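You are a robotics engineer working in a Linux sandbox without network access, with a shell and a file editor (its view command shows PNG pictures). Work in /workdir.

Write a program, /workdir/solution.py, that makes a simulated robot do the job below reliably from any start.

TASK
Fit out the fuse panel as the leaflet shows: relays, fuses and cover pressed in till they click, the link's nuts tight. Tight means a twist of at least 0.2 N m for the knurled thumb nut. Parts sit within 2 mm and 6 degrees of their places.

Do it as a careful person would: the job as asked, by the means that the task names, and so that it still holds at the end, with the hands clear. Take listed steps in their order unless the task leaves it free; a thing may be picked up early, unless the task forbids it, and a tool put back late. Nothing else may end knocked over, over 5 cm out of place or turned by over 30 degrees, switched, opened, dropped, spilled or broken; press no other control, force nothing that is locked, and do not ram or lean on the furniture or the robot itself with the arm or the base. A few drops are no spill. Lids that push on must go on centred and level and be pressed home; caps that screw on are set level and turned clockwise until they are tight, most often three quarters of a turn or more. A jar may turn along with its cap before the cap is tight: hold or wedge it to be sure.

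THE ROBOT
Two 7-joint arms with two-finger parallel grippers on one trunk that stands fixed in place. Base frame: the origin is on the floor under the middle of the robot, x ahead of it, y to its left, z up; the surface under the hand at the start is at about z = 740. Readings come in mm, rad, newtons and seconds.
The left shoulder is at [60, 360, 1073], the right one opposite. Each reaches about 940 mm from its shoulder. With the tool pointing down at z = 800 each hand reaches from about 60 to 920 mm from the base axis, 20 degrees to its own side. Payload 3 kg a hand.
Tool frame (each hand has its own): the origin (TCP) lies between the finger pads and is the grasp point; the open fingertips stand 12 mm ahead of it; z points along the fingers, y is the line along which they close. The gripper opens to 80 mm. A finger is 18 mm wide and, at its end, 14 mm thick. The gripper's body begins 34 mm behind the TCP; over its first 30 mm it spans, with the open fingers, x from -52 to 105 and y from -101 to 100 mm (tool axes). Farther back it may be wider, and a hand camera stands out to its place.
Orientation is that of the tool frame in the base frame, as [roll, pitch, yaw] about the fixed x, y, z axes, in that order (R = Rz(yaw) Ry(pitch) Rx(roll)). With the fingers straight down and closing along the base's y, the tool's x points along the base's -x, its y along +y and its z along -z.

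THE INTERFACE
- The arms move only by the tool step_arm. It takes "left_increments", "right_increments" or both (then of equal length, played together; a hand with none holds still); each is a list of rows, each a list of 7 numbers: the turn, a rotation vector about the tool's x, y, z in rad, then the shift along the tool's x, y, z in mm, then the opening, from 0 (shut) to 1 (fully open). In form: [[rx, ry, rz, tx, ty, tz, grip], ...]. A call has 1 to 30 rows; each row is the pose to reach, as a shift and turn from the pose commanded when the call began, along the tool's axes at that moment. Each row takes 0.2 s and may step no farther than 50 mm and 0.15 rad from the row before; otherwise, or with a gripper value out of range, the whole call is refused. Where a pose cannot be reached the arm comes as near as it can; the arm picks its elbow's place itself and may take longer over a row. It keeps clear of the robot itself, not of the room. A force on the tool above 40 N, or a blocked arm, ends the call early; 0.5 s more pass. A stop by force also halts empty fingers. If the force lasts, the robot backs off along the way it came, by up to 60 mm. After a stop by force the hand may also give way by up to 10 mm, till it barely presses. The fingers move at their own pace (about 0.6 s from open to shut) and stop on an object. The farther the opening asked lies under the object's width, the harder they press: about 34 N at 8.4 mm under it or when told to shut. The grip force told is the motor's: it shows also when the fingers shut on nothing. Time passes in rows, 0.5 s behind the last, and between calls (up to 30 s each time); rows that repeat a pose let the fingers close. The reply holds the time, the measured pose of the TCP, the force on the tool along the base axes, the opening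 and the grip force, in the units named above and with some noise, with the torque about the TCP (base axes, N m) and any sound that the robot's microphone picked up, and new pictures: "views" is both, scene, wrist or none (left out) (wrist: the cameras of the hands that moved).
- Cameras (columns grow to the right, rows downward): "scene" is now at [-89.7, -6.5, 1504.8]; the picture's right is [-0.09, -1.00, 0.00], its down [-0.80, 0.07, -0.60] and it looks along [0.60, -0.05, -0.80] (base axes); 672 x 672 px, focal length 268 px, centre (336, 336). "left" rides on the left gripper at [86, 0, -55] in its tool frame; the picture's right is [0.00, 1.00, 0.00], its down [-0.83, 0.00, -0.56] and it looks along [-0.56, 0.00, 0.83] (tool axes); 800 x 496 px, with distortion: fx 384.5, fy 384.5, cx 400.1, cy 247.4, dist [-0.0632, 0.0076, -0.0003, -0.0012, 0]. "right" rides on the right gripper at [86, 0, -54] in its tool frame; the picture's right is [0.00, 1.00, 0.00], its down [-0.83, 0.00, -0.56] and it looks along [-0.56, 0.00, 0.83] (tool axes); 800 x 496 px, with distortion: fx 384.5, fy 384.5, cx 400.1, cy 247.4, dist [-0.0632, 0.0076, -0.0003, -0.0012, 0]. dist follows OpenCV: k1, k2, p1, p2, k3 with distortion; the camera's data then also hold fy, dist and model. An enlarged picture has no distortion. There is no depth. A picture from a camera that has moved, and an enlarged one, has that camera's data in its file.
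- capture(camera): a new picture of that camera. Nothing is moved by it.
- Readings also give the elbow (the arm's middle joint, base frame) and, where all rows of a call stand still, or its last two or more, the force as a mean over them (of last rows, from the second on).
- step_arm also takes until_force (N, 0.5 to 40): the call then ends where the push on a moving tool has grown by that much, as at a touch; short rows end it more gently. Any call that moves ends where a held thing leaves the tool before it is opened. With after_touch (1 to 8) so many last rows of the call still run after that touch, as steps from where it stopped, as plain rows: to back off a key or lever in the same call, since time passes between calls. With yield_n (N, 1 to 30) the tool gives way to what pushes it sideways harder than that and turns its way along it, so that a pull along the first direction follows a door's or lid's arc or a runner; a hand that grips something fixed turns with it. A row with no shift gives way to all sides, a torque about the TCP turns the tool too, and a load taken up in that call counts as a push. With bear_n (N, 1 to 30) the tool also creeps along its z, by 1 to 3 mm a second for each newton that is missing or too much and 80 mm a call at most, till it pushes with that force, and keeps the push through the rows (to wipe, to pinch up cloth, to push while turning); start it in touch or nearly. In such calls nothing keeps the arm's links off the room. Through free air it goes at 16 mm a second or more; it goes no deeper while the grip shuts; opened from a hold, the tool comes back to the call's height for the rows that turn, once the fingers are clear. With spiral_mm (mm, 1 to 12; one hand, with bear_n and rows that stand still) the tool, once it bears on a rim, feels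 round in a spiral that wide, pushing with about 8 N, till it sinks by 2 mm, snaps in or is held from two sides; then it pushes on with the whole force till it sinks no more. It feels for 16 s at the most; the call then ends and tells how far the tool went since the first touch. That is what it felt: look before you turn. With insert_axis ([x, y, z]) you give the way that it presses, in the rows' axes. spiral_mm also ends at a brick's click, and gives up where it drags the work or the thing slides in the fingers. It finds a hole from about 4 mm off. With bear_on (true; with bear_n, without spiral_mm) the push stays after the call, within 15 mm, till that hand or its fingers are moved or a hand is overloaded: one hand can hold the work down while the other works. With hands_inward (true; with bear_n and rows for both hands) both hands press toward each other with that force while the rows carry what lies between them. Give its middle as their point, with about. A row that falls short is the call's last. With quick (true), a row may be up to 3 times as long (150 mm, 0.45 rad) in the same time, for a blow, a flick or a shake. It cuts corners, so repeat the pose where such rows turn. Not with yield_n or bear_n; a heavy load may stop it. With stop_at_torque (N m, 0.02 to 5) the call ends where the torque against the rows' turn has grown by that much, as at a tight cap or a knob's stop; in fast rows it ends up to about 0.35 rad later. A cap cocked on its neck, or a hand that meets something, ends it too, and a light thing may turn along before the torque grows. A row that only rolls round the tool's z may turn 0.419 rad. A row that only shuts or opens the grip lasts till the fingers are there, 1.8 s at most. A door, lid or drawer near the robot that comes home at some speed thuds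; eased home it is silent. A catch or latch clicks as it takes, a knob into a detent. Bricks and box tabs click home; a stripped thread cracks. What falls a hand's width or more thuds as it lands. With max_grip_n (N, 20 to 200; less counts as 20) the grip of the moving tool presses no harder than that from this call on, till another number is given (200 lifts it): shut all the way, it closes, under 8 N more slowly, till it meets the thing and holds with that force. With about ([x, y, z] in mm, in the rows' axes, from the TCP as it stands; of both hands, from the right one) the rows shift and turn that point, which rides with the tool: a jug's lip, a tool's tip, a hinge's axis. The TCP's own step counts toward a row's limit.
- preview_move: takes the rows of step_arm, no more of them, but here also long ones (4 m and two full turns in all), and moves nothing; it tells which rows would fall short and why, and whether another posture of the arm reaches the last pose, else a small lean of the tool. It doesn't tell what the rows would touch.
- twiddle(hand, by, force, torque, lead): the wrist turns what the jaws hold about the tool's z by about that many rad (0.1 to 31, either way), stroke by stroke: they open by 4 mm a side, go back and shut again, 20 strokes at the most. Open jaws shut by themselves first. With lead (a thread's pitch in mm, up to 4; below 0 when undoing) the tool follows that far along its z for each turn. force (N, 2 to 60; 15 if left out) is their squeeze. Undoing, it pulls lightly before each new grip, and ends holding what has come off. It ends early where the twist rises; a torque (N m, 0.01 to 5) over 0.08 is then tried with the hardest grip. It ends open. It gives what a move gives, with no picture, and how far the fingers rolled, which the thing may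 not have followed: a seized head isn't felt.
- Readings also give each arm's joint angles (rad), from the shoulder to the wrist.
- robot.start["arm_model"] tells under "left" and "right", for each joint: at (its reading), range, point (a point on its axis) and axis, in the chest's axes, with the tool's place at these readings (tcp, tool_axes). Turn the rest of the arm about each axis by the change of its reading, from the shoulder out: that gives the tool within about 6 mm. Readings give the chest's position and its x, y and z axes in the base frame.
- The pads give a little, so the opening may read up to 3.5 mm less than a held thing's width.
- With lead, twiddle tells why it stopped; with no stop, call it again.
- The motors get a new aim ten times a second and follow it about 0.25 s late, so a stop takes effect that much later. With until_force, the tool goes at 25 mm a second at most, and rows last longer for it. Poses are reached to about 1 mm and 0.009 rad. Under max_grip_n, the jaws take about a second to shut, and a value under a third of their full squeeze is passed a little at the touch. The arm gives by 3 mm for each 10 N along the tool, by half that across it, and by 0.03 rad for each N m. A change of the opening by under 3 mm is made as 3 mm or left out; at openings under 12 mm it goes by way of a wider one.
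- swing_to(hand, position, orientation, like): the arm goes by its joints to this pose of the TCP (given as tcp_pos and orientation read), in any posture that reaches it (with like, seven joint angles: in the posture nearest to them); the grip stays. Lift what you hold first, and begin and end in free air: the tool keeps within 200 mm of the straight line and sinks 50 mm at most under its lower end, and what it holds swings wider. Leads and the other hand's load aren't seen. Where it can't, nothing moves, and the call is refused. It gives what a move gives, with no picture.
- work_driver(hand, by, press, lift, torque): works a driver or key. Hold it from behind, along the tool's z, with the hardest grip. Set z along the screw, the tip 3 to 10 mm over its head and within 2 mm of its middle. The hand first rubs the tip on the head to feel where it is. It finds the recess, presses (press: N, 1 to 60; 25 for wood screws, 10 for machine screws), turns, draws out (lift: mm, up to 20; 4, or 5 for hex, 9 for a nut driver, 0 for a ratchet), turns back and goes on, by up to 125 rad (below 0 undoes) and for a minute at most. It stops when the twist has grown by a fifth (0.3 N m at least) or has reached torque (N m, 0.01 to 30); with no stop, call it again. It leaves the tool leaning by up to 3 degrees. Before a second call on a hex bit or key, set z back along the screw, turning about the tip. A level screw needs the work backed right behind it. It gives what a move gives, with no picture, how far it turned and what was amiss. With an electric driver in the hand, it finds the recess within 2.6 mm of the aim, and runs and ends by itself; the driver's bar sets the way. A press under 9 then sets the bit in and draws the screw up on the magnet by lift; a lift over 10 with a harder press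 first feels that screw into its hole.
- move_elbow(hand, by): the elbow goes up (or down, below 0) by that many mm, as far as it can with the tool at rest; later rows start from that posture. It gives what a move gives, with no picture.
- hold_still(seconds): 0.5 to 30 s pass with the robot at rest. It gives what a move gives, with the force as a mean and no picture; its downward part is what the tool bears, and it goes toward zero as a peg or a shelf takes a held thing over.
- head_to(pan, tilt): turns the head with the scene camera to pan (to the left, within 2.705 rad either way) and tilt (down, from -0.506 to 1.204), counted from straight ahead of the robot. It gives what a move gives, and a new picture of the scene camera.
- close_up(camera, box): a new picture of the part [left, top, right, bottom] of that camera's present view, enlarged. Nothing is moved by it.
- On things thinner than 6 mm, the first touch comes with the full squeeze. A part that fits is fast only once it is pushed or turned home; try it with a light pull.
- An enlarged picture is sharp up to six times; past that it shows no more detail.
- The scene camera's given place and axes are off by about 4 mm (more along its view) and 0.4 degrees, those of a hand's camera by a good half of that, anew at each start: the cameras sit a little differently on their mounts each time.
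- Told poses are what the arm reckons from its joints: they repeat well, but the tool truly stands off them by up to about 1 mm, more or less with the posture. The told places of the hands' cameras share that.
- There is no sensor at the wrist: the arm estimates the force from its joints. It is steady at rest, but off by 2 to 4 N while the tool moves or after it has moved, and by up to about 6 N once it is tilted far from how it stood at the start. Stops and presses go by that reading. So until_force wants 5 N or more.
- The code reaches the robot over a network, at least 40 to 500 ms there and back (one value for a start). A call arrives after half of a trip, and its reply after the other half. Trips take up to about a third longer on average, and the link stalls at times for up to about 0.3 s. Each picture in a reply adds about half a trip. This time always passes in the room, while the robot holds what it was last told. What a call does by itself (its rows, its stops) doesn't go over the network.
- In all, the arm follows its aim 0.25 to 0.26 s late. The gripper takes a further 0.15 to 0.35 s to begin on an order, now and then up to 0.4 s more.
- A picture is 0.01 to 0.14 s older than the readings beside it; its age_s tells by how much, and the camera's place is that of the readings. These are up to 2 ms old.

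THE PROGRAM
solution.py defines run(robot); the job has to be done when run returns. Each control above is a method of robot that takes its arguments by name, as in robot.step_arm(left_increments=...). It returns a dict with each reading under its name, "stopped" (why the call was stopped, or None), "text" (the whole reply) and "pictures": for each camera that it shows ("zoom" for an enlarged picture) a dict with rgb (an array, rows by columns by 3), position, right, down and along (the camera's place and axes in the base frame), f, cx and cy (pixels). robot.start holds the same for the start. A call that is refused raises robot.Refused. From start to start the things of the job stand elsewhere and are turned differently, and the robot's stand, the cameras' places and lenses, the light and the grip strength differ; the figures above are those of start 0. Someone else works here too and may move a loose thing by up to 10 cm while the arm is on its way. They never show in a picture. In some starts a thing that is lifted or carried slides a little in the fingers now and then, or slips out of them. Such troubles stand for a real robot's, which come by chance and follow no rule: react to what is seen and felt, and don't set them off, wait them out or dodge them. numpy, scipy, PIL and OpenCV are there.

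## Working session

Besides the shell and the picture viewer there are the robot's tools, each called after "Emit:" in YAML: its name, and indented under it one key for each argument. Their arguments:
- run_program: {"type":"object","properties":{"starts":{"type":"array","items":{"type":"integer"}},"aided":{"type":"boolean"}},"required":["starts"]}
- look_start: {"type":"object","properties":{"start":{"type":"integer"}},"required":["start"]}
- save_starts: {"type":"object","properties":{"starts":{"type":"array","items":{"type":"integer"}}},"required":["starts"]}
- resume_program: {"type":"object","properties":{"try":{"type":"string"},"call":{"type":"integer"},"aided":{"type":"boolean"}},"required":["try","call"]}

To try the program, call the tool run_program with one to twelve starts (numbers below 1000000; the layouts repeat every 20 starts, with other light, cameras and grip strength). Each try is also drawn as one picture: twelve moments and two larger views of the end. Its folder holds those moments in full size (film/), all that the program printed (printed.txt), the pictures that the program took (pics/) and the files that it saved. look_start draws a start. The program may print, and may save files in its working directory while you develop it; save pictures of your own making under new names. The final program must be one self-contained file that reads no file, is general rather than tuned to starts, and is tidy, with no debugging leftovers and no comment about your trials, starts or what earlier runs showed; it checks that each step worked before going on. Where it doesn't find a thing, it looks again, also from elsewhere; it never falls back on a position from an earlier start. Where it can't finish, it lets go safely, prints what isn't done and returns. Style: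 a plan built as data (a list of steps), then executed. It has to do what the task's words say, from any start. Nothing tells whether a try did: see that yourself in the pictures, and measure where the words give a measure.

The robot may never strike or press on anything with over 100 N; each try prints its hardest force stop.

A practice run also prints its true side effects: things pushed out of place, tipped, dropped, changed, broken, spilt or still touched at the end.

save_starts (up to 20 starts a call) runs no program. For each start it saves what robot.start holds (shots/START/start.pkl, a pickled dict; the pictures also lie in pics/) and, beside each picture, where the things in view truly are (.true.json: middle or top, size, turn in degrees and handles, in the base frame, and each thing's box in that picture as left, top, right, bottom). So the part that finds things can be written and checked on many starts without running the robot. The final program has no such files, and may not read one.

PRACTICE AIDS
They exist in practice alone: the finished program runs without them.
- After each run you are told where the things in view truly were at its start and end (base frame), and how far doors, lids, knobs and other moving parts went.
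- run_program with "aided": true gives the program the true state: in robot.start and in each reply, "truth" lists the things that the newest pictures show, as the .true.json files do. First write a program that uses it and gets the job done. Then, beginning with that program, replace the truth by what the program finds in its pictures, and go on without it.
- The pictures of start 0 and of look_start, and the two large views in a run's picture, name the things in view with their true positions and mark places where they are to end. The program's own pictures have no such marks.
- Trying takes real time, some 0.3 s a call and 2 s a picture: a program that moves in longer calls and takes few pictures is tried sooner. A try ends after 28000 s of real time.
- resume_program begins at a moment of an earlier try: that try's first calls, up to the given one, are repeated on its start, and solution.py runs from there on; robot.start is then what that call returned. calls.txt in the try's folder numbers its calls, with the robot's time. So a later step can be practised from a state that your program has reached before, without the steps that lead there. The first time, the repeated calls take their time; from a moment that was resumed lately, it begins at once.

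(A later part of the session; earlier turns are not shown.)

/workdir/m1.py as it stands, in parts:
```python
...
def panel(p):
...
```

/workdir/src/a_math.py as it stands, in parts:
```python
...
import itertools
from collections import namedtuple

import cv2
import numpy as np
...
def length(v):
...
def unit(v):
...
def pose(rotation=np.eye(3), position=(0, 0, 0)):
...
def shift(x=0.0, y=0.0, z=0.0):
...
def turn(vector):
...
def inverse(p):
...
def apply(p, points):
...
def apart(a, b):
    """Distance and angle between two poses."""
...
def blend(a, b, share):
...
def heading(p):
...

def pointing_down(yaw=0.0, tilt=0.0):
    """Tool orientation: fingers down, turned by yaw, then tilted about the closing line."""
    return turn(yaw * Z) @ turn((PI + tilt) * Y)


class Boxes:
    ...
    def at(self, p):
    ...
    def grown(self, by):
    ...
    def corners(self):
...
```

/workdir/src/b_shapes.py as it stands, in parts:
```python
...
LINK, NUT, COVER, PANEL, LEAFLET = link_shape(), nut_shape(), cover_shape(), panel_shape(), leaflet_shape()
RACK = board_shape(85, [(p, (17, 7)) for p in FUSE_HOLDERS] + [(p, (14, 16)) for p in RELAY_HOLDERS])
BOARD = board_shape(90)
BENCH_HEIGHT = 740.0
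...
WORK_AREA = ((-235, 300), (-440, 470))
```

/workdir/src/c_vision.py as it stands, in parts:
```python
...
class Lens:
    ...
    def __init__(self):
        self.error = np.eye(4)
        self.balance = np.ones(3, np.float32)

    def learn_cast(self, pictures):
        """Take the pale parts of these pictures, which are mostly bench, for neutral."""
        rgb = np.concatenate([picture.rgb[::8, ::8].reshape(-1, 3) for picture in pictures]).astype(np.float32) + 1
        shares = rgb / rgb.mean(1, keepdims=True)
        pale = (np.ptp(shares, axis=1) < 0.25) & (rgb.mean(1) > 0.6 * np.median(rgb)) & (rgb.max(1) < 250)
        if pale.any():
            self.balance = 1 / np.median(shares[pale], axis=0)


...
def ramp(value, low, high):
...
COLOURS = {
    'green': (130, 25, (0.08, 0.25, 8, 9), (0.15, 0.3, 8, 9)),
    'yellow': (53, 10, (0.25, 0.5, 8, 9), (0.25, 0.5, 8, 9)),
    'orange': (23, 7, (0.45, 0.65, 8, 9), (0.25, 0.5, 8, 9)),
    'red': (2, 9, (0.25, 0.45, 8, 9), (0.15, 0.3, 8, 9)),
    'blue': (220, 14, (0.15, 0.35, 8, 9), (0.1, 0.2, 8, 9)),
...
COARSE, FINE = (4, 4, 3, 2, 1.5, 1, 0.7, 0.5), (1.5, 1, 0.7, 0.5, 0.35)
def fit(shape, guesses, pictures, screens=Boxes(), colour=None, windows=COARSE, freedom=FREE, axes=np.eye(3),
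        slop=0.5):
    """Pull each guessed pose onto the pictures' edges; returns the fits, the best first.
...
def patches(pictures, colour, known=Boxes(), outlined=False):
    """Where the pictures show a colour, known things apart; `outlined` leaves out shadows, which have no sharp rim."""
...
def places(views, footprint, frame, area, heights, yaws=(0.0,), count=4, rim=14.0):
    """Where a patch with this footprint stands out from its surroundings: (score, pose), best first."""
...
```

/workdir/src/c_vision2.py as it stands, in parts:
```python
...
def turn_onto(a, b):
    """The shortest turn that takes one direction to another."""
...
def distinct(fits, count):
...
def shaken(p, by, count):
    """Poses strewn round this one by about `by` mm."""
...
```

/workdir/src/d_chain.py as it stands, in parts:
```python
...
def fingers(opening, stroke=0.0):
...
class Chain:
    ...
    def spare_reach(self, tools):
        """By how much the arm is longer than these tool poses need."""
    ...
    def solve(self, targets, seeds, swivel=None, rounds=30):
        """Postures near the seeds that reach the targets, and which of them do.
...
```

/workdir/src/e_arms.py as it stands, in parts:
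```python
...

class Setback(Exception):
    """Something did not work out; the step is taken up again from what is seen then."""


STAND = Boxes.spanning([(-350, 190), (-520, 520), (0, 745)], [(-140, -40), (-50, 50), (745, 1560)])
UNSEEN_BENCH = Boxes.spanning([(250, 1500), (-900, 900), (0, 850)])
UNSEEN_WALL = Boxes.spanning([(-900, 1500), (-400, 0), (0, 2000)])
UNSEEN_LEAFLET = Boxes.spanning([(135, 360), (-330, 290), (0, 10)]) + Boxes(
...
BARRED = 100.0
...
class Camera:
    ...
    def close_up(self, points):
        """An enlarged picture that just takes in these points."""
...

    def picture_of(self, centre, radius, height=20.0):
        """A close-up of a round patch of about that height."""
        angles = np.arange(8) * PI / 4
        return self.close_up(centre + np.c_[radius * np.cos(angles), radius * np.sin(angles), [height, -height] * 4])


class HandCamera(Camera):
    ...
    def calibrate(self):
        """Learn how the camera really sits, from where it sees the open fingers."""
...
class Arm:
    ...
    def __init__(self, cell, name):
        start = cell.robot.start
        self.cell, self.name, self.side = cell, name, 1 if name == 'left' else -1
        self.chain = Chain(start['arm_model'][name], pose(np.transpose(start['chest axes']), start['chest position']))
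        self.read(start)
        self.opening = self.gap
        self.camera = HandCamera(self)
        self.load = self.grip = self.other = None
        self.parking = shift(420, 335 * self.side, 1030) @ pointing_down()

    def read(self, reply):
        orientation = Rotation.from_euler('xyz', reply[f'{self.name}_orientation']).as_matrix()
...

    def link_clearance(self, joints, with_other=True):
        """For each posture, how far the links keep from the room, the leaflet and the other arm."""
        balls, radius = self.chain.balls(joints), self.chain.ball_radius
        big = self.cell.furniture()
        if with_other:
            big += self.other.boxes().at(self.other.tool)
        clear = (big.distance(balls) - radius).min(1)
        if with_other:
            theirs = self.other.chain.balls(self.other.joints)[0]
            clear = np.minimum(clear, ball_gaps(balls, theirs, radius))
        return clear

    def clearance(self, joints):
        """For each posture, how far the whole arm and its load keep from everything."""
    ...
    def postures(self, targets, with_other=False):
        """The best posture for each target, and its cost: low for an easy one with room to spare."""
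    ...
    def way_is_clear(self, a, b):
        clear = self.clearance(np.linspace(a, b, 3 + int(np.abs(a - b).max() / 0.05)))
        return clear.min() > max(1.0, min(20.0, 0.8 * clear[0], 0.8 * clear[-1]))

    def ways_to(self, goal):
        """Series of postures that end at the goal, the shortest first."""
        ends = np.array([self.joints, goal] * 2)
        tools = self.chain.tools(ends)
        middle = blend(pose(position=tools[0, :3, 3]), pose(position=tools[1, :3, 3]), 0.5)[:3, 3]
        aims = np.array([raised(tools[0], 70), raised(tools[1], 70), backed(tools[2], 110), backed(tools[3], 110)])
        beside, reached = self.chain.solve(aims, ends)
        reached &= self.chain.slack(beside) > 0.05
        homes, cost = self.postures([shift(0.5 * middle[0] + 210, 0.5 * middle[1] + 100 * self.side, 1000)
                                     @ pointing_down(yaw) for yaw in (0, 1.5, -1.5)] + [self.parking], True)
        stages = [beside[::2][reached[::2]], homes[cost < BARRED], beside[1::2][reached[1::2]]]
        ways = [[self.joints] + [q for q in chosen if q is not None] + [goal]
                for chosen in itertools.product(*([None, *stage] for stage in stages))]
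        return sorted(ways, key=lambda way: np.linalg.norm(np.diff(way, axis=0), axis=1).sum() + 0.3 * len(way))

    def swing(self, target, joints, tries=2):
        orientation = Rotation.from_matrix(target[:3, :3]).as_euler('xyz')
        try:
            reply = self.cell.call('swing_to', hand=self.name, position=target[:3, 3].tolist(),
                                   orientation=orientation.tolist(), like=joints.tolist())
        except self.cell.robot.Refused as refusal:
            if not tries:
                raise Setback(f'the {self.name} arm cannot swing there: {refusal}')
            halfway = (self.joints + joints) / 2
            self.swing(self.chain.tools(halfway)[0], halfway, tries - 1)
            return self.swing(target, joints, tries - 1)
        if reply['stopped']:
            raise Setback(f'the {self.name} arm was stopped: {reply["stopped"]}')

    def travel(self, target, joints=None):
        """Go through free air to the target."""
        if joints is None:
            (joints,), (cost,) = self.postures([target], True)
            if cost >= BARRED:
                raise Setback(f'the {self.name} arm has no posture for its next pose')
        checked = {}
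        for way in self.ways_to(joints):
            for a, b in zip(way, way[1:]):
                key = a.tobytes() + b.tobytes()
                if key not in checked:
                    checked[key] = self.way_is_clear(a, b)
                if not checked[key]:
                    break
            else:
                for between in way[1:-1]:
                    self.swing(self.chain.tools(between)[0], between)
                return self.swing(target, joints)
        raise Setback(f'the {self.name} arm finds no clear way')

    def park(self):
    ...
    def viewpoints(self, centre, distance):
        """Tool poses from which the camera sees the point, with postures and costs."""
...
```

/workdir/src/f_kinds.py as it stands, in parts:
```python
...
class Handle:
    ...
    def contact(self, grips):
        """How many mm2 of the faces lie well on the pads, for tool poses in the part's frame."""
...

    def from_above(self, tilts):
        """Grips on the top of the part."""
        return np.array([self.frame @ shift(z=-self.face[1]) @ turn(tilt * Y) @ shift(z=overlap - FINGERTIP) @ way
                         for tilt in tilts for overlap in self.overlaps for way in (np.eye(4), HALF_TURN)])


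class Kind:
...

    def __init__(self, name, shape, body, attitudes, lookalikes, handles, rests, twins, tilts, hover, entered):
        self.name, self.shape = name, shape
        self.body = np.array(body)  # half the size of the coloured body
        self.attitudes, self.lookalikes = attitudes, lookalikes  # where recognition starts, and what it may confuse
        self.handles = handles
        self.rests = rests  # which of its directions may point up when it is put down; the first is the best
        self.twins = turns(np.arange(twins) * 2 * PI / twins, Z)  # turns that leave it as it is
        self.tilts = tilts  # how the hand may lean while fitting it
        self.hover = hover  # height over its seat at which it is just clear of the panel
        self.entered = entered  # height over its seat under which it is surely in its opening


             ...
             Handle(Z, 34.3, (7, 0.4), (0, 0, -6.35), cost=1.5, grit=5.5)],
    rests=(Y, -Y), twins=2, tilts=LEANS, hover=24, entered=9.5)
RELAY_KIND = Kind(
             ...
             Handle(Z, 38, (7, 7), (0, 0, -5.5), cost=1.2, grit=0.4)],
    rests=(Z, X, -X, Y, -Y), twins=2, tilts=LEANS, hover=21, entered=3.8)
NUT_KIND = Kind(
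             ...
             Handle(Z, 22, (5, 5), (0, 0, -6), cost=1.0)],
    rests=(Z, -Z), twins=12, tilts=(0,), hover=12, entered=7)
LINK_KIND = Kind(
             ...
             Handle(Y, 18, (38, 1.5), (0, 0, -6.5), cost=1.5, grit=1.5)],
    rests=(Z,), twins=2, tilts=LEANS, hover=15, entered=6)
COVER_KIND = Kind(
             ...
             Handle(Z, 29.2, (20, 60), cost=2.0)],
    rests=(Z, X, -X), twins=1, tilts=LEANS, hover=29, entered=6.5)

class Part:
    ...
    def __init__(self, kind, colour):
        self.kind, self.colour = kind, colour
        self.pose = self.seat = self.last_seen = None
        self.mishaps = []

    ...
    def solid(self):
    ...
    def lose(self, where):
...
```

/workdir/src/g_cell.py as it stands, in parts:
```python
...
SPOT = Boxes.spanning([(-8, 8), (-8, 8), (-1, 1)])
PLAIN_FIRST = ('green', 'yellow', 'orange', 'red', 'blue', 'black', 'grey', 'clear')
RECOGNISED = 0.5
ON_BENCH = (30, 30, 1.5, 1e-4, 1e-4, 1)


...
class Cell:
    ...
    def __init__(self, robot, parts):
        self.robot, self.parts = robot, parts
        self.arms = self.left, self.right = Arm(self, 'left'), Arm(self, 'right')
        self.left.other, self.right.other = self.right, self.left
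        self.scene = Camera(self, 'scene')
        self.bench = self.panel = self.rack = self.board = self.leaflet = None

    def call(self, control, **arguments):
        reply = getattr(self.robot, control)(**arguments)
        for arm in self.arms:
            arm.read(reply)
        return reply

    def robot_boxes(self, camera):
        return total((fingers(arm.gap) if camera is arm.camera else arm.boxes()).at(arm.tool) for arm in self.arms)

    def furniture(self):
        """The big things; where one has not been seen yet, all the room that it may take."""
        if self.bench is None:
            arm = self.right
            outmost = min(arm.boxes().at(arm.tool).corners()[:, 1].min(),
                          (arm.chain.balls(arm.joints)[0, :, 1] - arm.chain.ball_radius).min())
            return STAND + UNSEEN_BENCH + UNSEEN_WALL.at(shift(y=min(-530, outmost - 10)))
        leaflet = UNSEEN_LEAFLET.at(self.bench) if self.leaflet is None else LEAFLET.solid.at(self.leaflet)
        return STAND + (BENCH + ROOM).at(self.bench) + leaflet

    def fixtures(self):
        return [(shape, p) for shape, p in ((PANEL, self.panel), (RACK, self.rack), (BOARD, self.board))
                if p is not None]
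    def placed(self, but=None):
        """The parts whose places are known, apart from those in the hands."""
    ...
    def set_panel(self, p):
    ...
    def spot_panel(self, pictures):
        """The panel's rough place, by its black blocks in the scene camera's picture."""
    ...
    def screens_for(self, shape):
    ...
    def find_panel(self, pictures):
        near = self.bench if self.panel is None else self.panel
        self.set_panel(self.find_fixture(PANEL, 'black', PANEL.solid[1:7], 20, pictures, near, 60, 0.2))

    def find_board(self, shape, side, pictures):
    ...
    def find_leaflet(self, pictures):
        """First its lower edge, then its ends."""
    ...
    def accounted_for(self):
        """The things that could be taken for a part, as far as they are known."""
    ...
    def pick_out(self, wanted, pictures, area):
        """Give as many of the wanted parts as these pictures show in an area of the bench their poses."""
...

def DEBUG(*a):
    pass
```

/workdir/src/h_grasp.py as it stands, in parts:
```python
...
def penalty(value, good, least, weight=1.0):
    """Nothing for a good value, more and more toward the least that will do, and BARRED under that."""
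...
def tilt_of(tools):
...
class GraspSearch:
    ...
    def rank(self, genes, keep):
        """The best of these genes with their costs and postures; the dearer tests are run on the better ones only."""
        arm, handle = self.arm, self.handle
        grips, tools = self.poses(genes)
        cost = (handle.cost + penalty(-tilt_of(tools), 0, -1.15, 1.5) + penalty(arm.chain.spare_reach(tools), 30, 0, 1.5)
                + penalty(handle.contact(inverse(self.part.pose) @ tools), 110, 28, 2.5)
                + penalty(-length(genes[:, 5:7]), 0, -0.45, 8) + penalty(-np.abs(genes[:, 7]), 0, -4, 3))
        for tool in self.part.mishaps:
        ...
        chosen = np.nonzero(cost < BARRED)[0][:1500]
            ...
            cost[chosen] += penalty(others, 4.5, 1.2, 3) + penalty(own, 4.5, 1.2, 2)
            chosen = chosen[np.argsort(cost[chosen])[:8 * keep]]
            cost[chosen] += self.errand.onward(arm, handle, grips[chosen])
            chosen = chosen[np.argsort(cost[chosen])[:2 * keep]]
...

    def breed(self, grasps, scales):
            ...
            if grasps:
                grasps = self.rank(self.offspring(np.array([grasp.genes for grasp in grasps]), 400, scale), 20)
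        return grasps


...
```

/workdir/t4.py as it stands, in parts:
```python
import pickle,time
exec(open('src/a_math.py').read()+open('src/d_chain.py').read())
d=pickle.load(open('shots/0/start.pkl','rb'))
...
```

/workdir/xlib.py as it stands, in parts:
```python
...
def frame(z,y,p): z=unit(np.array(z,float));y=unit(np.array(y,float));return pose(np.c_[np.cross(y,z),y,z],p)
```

View /workdir/v/a.png

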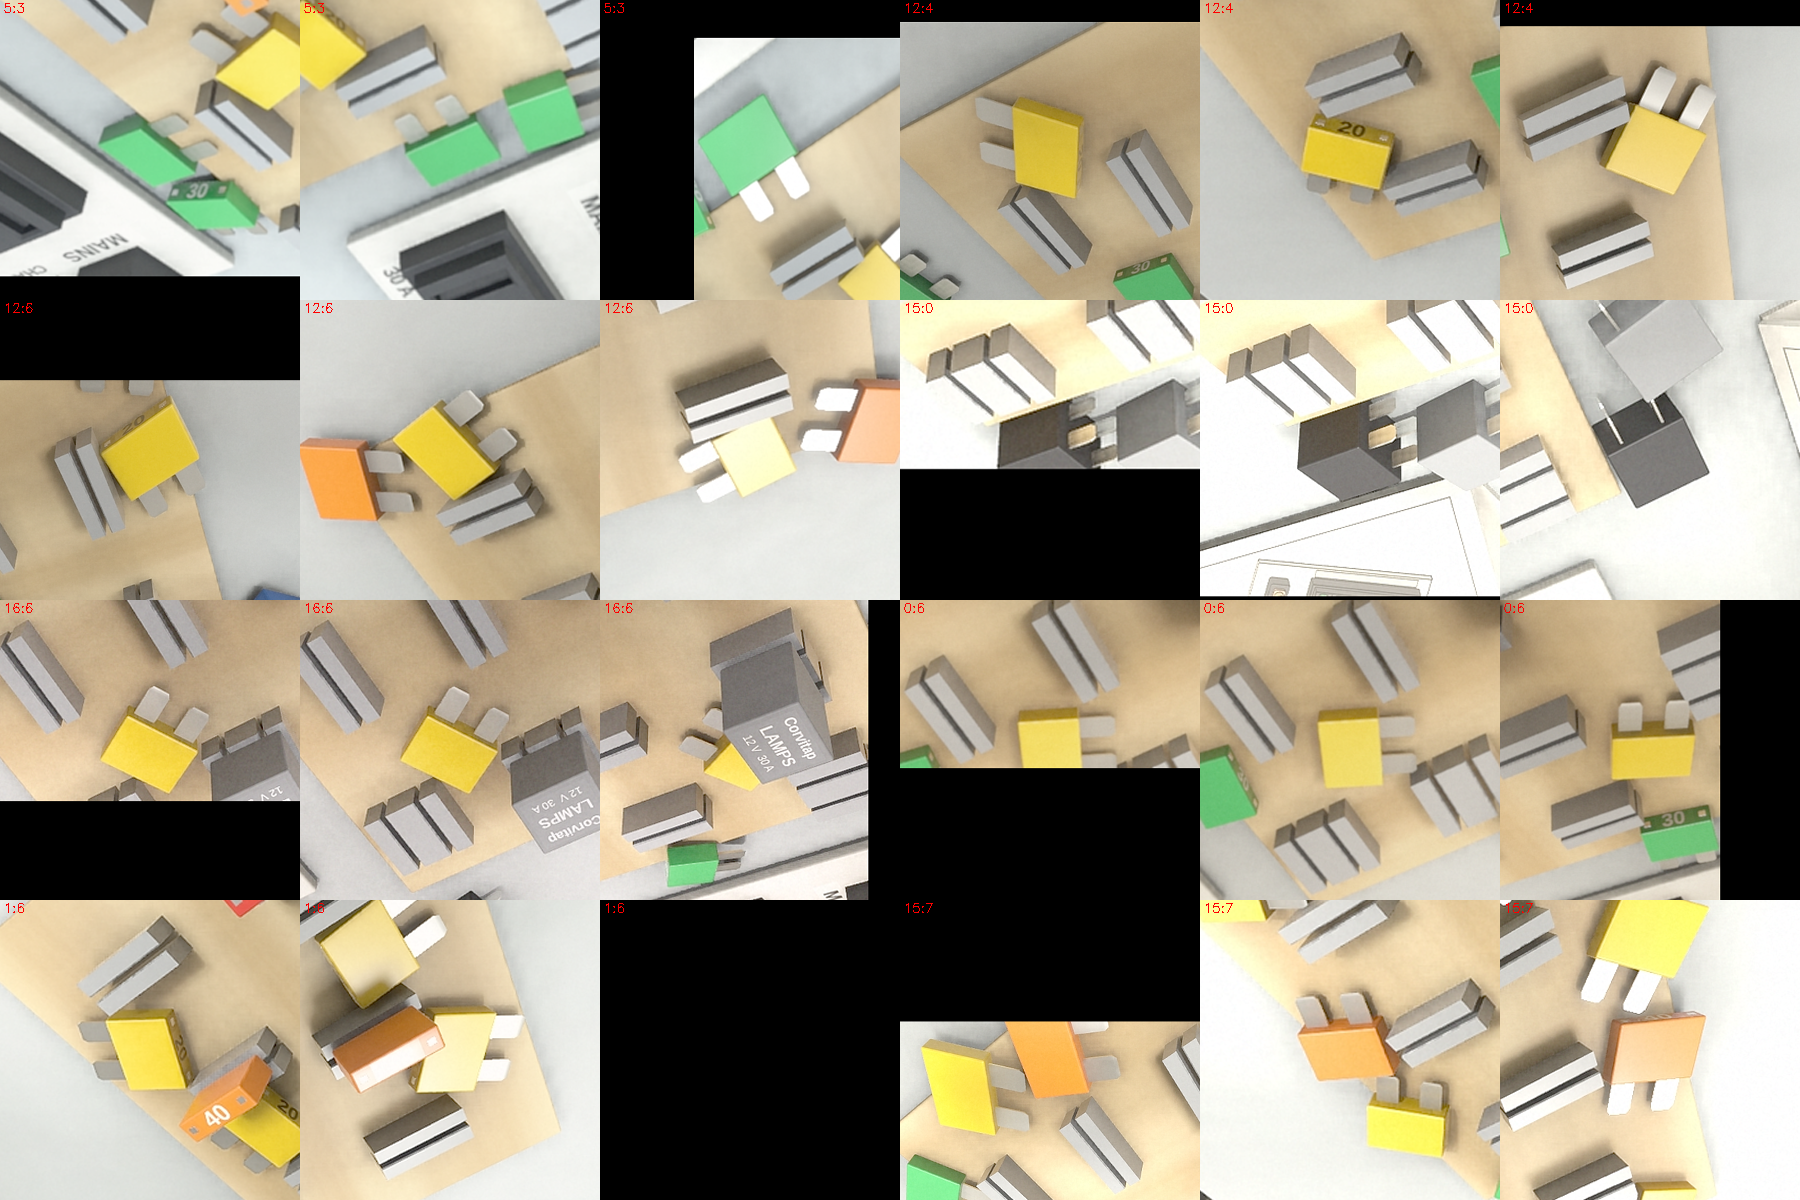

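```bash
cd /workdir && python3 - <<'EOF'
import re
def sub(f,a,b,n=1):
    s=open(f).read();assert a in s,(f,a);open(f,'w').write(s.replace(a,b) if n==0 else s.replace(a,b,n))
# grasp search: the first sieve ignores the contact area
sub('src/h_grasp.py','''        cost = (handle.cost + penalty(-tilt_of(tools), 0, -1.15, 1.5) + penalty(arm.chain.spare_reach(tools), 30, 0, 1.5)
                + penalty(handle.contact(inverse(self.part.pose) @ tools), 110, 28, 2.5)
                + penalty(-length(genes[:, 5:7]), 0, -0.45, 8) + penalty(-np.abs(genes[:, 7]), 0, -4, 3))''',
'''        hold = penalty(handle.contact(inverse(self.part.pose) @ tools), 110, 28, 2.5)
        cost = (handle.cost + hold + penalty(-tilt_of(tools), 0, -1.15, 1.5)
                + penalty(arm.chain.spare_reach(tools), 30, 0, 1.5)
                + penalty(-length(genes[:, 5:7]), 0, -0.45, 8) + penalty(-np.abs(genes[:, 7]), 0, -4, 3))''')
sub('src/h_grasp.py','''            chosen = chosen[np.argsort(cost[chosen])[:8 * keep]]
''','''            chosen = chosen[cost[chosen] < BARRED]
            # A small hold leaves room for the other hand, so that alone does not sieve a way out.
            chosen = chosen[np.argsort((cost - hold)[chosen] * (chosen >= keep))[:9 * keep]]
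        if len(chosen):
''')
sub('src/h_grasp.py','400, scale), 20)','250, scale), 20)')
# arms
sub('src/e_arms.py','''class Setback(Exception):
    """Something did not work out; the step is taken up again from what is seen then."""
''','''class Setback(Exception):
    """Something did not work out; the step is taken up again from what is seen then."""


class NoWay(Setback):
    """A move was not begun, for want of a clear way."""
''')
sub('src/e_arms.py','''        self.load = self.grip = self.other = None
        self.parking = shift(420, 335 * self.side, 1030) @ pointing_down()
''','''        self.other = None
        self.load = self.handle = self.grip = None  # a part, what it is held by, and the tool's pose in its frame
        self.parking = shift(350, 40 + 410 * self.side, 1050) @ pointing_down()
''')
sub('src/e_arms.py','''    def link_clearance(''','''    def load_pose(self):
        return self.tool @ inverse(self.grip)

    def link_clearance(''')
sub('src/e_arms.py','''        clear = self.clearance(np.linspace(a, b, 3 + int(np.abs(a - b).max() / 0.05)))
        return''','''        joints = np.linspace(a, b, 3 + int(np.abs(a - b).max() / 0.05))
        if self.load:
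            over_bench = self.cell.inland(self.chain.tools(joints)[:, :3, 3])
            if over_bench.min() < min(30, over_bench[0] - 10, over_bench[-1] - 10):
                return False
        clear = self.clearance(joints)
        return''')
sub('src/e_arms.py','''        middle = blend(pose(position=tools[0, :3, 3]), pose(position=tools[1, :3, 3]), 0.5)[:3, 3]
''','''        middle = (tools[:2, :3, 3].mean(0) + self.cell.hub() + (0, 100 * self.side, 0)) / 2
''')
sub('src/e_arms.py','''        homes, cost = self.postures([shift(0.5 * middle[0] + 210, 0.5 * middle[1] + 100 * self.side, 1000)
                                     @ pointing_down(yaw) for yaw in (0, 1.5, -1.5)] + [self.parking], True)
''','''        homes, cost = self.postures([shift(*middle[:2], z) @ pointing_down(yaw)
                                     for z, yaw in ((900, 0), (960, 1.5), (960, -1.5), (1040, 0))] + [self.parking], True)
''')
sub('src/e_arms.py',"raise Setback(f'the {self.name} arm cannot swing there","raise NoWay(f'the {self.name} arm cannot swing there")
sub('src/e_arms.py',"raise Setback(f'the {self.name} arm finds no clear way')","raise NoWay(f'the {self.name} arm finds no clear way')")
sub('src/e_arms.py','''        """Go through free air to the target."""
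        if joints is None:
            (joints,), (cost,) = self.postures([target], True)
            if cost >= BARRED:
                raise Setback(f'the {self.name} arm has no posture for its next pose')
''','''        """Go through free air to the target, into the best posture or into one like the given."""
        if joints is None:
            (joints,), (cost,) = self.postures([target], True)
            reached = cost < BARRED
        else:
            (joints,), (reached,) = self.chain.solve(target[None], [joints])
        if not reached:
            raise NoWay(f'the {self.name} arm has no posture for its next pose')
''')
sub('src/c_vision.py','''        self.balance = np.ones(3, np.float32)

    def learn_cast(self, pictures):
        """Take the pale parts of these pictures, which are mostly bench, for neutral."""
''','''        self.balance = None

    def learn_cast(self, pictures):
        """Take the pale parts of these pictures, which are mostly bench, for neutral."""
''')
sub('src/c_vision.py','''        if pale.any():
            self.balance = 1 / np.median(shares[pale], axis=0)
''','''        self.balance = 1 / np.median(shares[pale], axis=0) if pale.any() else np.ones(3, np.float32)
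''')
sub('src/e_arms.py','''    def picture_of(self, centre, radius, height=20.0):''','''    def picture_of_part(self, shape, p, margin=10.0):
        return self.close_up(shape.solid.grown(margin).at(p).corners())

    def picture_of(self, centre, radius, height=20.0):''')
# cell
sub('src/g_cell.py','''        for arm in self.arms:
            arm.read(reply)
        return reply
''','''        for arm in self.arms:
            arm.read(reply)
        if reply['stopped'] and control != 'hold_still' and any(arm.load for arm in self.arms):
            self.call('hold_still', seconds=0.6)
        for arm in self.arms:
            if arm.load and arm.gap < EMPTY:
                part, arm.load = arm.load, None
                part.lose(arm.tool[:3, 3])
                raise Setback(f'the {part} slipped out of the {arm.name} hand')
        return reply

    def hub(self):
        """A place over the bench that both hands reach well."""
        return np.array([450, 0, 900]) if self.bench is None else np.array([self.bench[0, 3] - 130, -20, 900])

    def inland(self, points):
        """How far behind the bench's front edge the points are."""
        return apply(inverse(self.bench), points)[..., 0] - WORK_AREA[0][0]
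''')
sub('src/g_cell.py',"RECOGNISED = 0.5\n","RECOGNISED = 0.5\nEMPTY = 3.0  # fingers that shut closer than this hold nothing\n")
sub('src/g_cell.py',"pictures, near, 60, 0.2))","pictures, near, 130, 0.4))")
s=open('src/g_cell.py').read()
s=re.sub(r'\n *DEBUG\(.*','',s);s=s[:s.index('def DEBUG')]
open('src/g_cell.py','w').write(s)
EOF
cat > src/g_look.py <<'EOF'
# ---------------------------------------------------------------- looking

ZONES = {1: ((-235, 240), (60, 440)), -1: ((-235, 240), (-440, -60))}  # where the rack's and the board's parts lie
SLIGHTLY = (3, 3, 1.5, 0.004, 0.004, 0.015)
PLAIN_TO_SEE = 25  # so much of a thing's edges has to be in view for its absence to tell


def tiles(frame, xs, ys):
    return apply(frame, [(x, y, 12) for x in xs for y in ys])


def nearer_arm(cell, point):
    return min(cell.arms, key=lambda arm: length(point[:2] - arm.chain.shoulder[:2]))


def look_round(arm, centres, radius, distance, count):
    """Pictures of these points from several sides."""
    arm.other.park()
    tools, joints, cost, sides = arm.viewpoints(np.mean(centres, axis=0), distance)
    alike, pictures = np.zeros(len(cost)), []
    while len(pictures) < count * len(centres):
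        k = np.argmin(cost + 4 * alike + 0.15 * length(joints - arm.joints))
        if cost[k] >= BARRED:
            raise NoWay(f'the {arm.name} arm finds no place to look from')
        cost[k] = 2 * BARRED
        with suppress(NoWay):
            arm.travel(tools[k], joints[k])
            pictures += [arm.camera.picture_of(centre, radius) for centre in centres]
            alike = np.maximum(alike, ramp(sides @ sides[k], 0.7, 1))
    if arm.camera.lens.balance is None:
        arm.camera.lens.learn_cast(pictures)
    return pictures


def survey(cell):
    """Find the panel, the leaflet, the rack, the board and the parts."""
    for arm in cell.arms:
        arm.park()
        arm.camera.calibrate()
    overview = cell.scene.picture_of(np.array([650, -100, BENCH_HEIGHT]), 400)
    cell.scene.lens.learn_cast([overview])
    cell.spot_panel([overview])
    middle = look_round(cell.right, tiles(cell.bench, [40], [0]), 150, 260, 2)
    cell.find_panel(middle)
    cell.scene.lens.error = inverse(overview.told) @ shift(*(cell.panel - cell.bench)[:2, 3]) @ overview.pose
    cell.bench = cell.panel
    cell.find_leaflet([overview, cell.scene.picture_of(apply(cell.bench, (190, -40, 60)), 280)] + middle)
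    for side in (-1, 1):
        survey_zone(cell, side, middle)


def survey_zone(cell, side, more=()):
    """Look the rack (side 1) or the board (side -1) over, with the loose parts round it."""
    arm = cell.left if side > 0 else cell.right
    pictures = look_round(arm, tiles(cell.bench, (-85, 75), (170 * side, 320 * side)), 115, 280, 3)
    wanted = [part for part in cell.parts if part.kind.side == side and part.seat is None and not cell.holder(part)]
    for part in wanted:
        part.pose = None
    if side > 0:
        cell.rack = cell.find_board(RACK, side, pictures)
    else:
        cell.board = cell.find_board(BOARD, side, pictures)
    cell.pick_out(wanted, pictures + list(more), ZONES[side])


def leads(cell, part):
    """Places at which to look for a missing part, the likeliest first."""
    if part.last_seen is not None:
        yield part.last_seen
    if part.colour in COLOURS:
        for arm in cell.arms:
            arm.park()
        pictures = [cell.scene.picture_of(centre, 215) for centre in tiles(cell.bench, [0], (-290, 0, 290))]
        views = patches(pictures, part.colour, cell.accounted_for(), outlined=part.colour in ('black', 'grey'))
        for score, spot in places(views, SPOT, cell.bench, WORK_AREA, (6, 20), count=3, rim=30):
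            if score > 0.15:
                yield spot[:3, 3]
    yield from tiles(cell.bench, (-120, 80), part.kind.side * np.array([130, 320, -50, -260]))


def look_for(cell, part):
    """Search the bench for a part whose place is not known."""
    for spot in leads(cell, part):
        x, y, _ = apply(inverse(cell.bench), spot)
        area = [(max(low, middle - 150), min(high, middle + 150)) for middle, (low, high) in zip((x, y), WORK_AREA)]
        with suppress(NoWay):
            pictures = look_round(nearer_arm(cell, spot), tiles(cell.bench, [x], [y]), 140, 240, 3)
            refresh(cell, pictures, apply(cell.bench, (x, y, 0)), 200)
            cell.pick_out([one for one in cell.parts if not cell.holder(one)], pictures, area)
        if part.pose is not None:
            return
    raise Setback(f'the {part} is not to be found')


def is_gone(seen, support=0.3):
    return seen.amount > PLAIN_TO_SEE and seen.support < support


def refresh(cell, pictures, centre, reach):
    """Bring the places of the things round a point up to date."""
    for name, shape, colour in (('panel', PANEL, None), ('rack', RACK, None), ('board', BOARD, None)):
        p = getattr(cell, name)
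        if shape.solid.at(p).distance(centre) < reach:
            guesses = [p @ shift(x, y) for x, y in ((0, 0), (5, 0), (-5, 0), (0, 5), (0, -5))]
            seen = fit(shape, guesses, pictures, cell.screens_for(shape), colour, freedom=SLIGHTLY)[0]
            if seen.support > 0.4:
                setattr(cell, name, levelled(seen.pose))
            elif is_gone(seen, 0.2) and seen.amount > 3 * PLAIN_TO_SEE:
                cell.moved.add(shape)
    cell.set_panel(cell.panel)
    for part in cell.placed():
        if part.seat is None and length(part.pose[:3, 3] - centre) < reach + part.kind.shape.size:
            seen = fit(part.kind.shape, [part.pose] + shaken(part.pose, 2, 6), pictures, cell.screens(but=part),
                       part.tint, freedom=(5, 5, 5, 0.2, 0.2, 0.2))[0]
            if seen.support > 0.45 and seen.amount > PLAIN_TO_SEE:
                part.pose = seen.pose
            elif is_gone(seen, 0.4):
                part.lose(part.pose[:3, 3])


def inspect(arm, part):
    """Take a close look at a part that is about to be picked up, and at its surroundings."""
    cell, kind, centre = arm.cell, part.kind, part.pose[:3, 3]
    pictures = look_round(arm, [centre], kind.shape.size + 45, 170 + kind.shape.size / 2, 2)
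    refresh(cell, pictures, centre, 60)
    if part.pose is None:
        raise Setback(f'the {part} no longer lies where it did')
    if len(kind.lookalikes):
        screens = cell.screens(but=part)
        same, other = (fit(kind.shape, guesses, pictures, screens, part.tint, windows=COARSE[2:])[0]
                       for guesses in (part.pose, part.pose @ kind.lookalikes))
        if other.evidence > 1.1 * same.evidence + 2:
            part.pose = other.pose


def relocate(cell):
    """Find again whichever of panel, rack and board has been moved."""
    for shape, side in ((PANEL, 0), (RACK, 1), (BOARD, -1)):
        if shape in cell.moved:
            cell.moved.remove(shape)
            if side:
                survey_zone(cell, side)
            else:
                cell.find_panel(look_round(cell.right, [cell.panel[:3, 3]], 200, 300, 2))


def examine_load(arm):
    """Measure how the load sits in the fingers."""
    part, tool = arm.load, arm.tool
    shape = part.kind.shape
    pictures = [arm.camera.picture_of_part(shape, arm.load_pose())]
    square = arm.handle is not None and abs(arm.gap + 1 - arm.handle.width) < 2.5
    if square:
        slides = [shift(x, 0, z) @ turn(a * Y) for x in (0, -4, 4) for z in (0, -4, 4) for a in (0, -0.2, 0.2)]
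        seen = fit(shape, tool @ slides @ inverse(arm.handle.squared(arm.grip)), pictures, colour=part.tint,
                   windows=COARSE[1:] + (0.35,), freedom=(8, 0.2, 8, 0.01, 0.4, 0.01), axes=tool[:3, :3], slop=0.01)[0]
    if not square or seen.support < 0.45:
        fits = fit(shape, shaken(arm.load_pose(), 4, 150), pictures, colour=part.tint, windows=(6, 5) + COARSE)
        seen = fit(shape, [p for one in distinct(fits, 4) for p in [one.pose] + shaken(one.pose, 2, 10)], pictures,
                   colour=part.tint)[0]
        arm.handle = None
        if seen.support < 0.45:
            return pictures
    arm.grip = inverse(seen.pose) @ tool
    arm.handle = arm.handle or next((one for one in part.kind.handles if one.holds(arm.grip, arm.gap)), None)
    return pictures


EOF
python3 - <<'EOF'
def sub(f,a,b,n=1):
    s=open(f).read();assert a in s,(f,a);open(f,'w').write(s.replace(a,b) if n==0 else s.replace(a,b,n))
import os;os.chdir('/workdir')
sub('src/a_math.py','from collections import namedtuple\n','from collections import namedtuple\nfrom contextlib import suppress\n')
sub('src/a_math.py','def pointing_down(','''def levelled(p):
    return shift(*p[:3, 3]) @ turn(heading(p) * Z)


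def pointing_down(''')
sub('src/g_cell.py','''self.board = self.leaflet = None
''','''self.board = self.leaflet = None
        self.moved = set()  # the shapes of those among them that have left their places
''')
sub('src/g_cell.py','''    def hub(self):''','''    def holder(self, part):
        return next((arm for arm in self.arms if arm.load is part), None)

    def hub(self):''')
sub('src/f_kinds.py','''    def from_above(self, tilts):''','''    def squared(self, grip):
        """The nearest grip that lies flat on both faces."""
        closing = grip[:3, 1]
        axis = unit(closing * (1, 1, 0)) if self.round else self.frame[:3, 1] * np.sign(closing @ self.frame[:3, 1])
        position = grip[:3, 3] - axis * (axis @ (grip[:3, 3] - self.frame[:3, 3]))
        return shift(*position) @ turn_onto(closing, axis) @ pose(grip[:3, :3])

    def holds(self, grip, gap):
        distance, angle = apart(grip, self.squared(grip))
        return distance < 2 and angle < 0.12 and abs(gap + 1 - self.width) < 2.5

    def from_above(self, tilts):''')
sub('src/f_kinds.py','''rests, twins, tilts, hover, entered):
        self.name, self.shape = name, shape
''','''rests, twins, tilts, hover, entered, side):
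        self.name, self.shape = name, shape
        self.side = side  # 1 if it is kept left of the panel, -1 if right
''')
sub('src/f_kinds.py','hover=24, entered=9.5)','hover=24, entered=9.5, side=1)')
sub('src/f_kinds.py','hover=21, entered=3.8)','hover=21, entered=3.8, side=1)')
sub('src/f_kinds.py','hover=12, entered=7)','hover=12, entered=8.5, side=-1)')
sub('src/f_kinds.py','hover=15, entered=6)','hover=15, entered=3, side=-1)')
sub('src/f_kinds.py','hover=29, entered=6.5)','hover=29, entered=6.5, side=-1)')
sub('src/f_kinds.py','''        self.kind, self.colour = kind, colour
''','''        self.kind, self.colour = kind, colour
        self.tint = colour if colour in COLOURS else None
''')
sub('src/g_look.py',"if part.colour in COLOURS:","if part.tint:")
EOF
cat > src/i_handle.py <<'EOF'
# ---------------------------------------------------------------- picking up, handing over, putting down

TOUCH = 7.0  # the force at which a guarded move ends


def close_in(arm, part, expected, grip, screens, freedom):
    """From the standoff, look at the part once more, move in and shut the fingers."""
    shape = part.kind.shape
    pictures = [arm.camera.picture_of_part(shape, expected, 15)]
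    seen = fit(shape, [expected] + shaken(expected, 1.0, 4), pictures, screens, part.tint, COARSE[1:], freedom, slop=0.01)[0]
    if is_gone(seen, 0.35) or apart(seen.pose, expected)[0] > 6:
        return False
    target = shift(*seen.pose[:3, 3] - expected[:3, 3]) @ expected @ grip
    ...


EOF
echo
```

```text
(no output)
```

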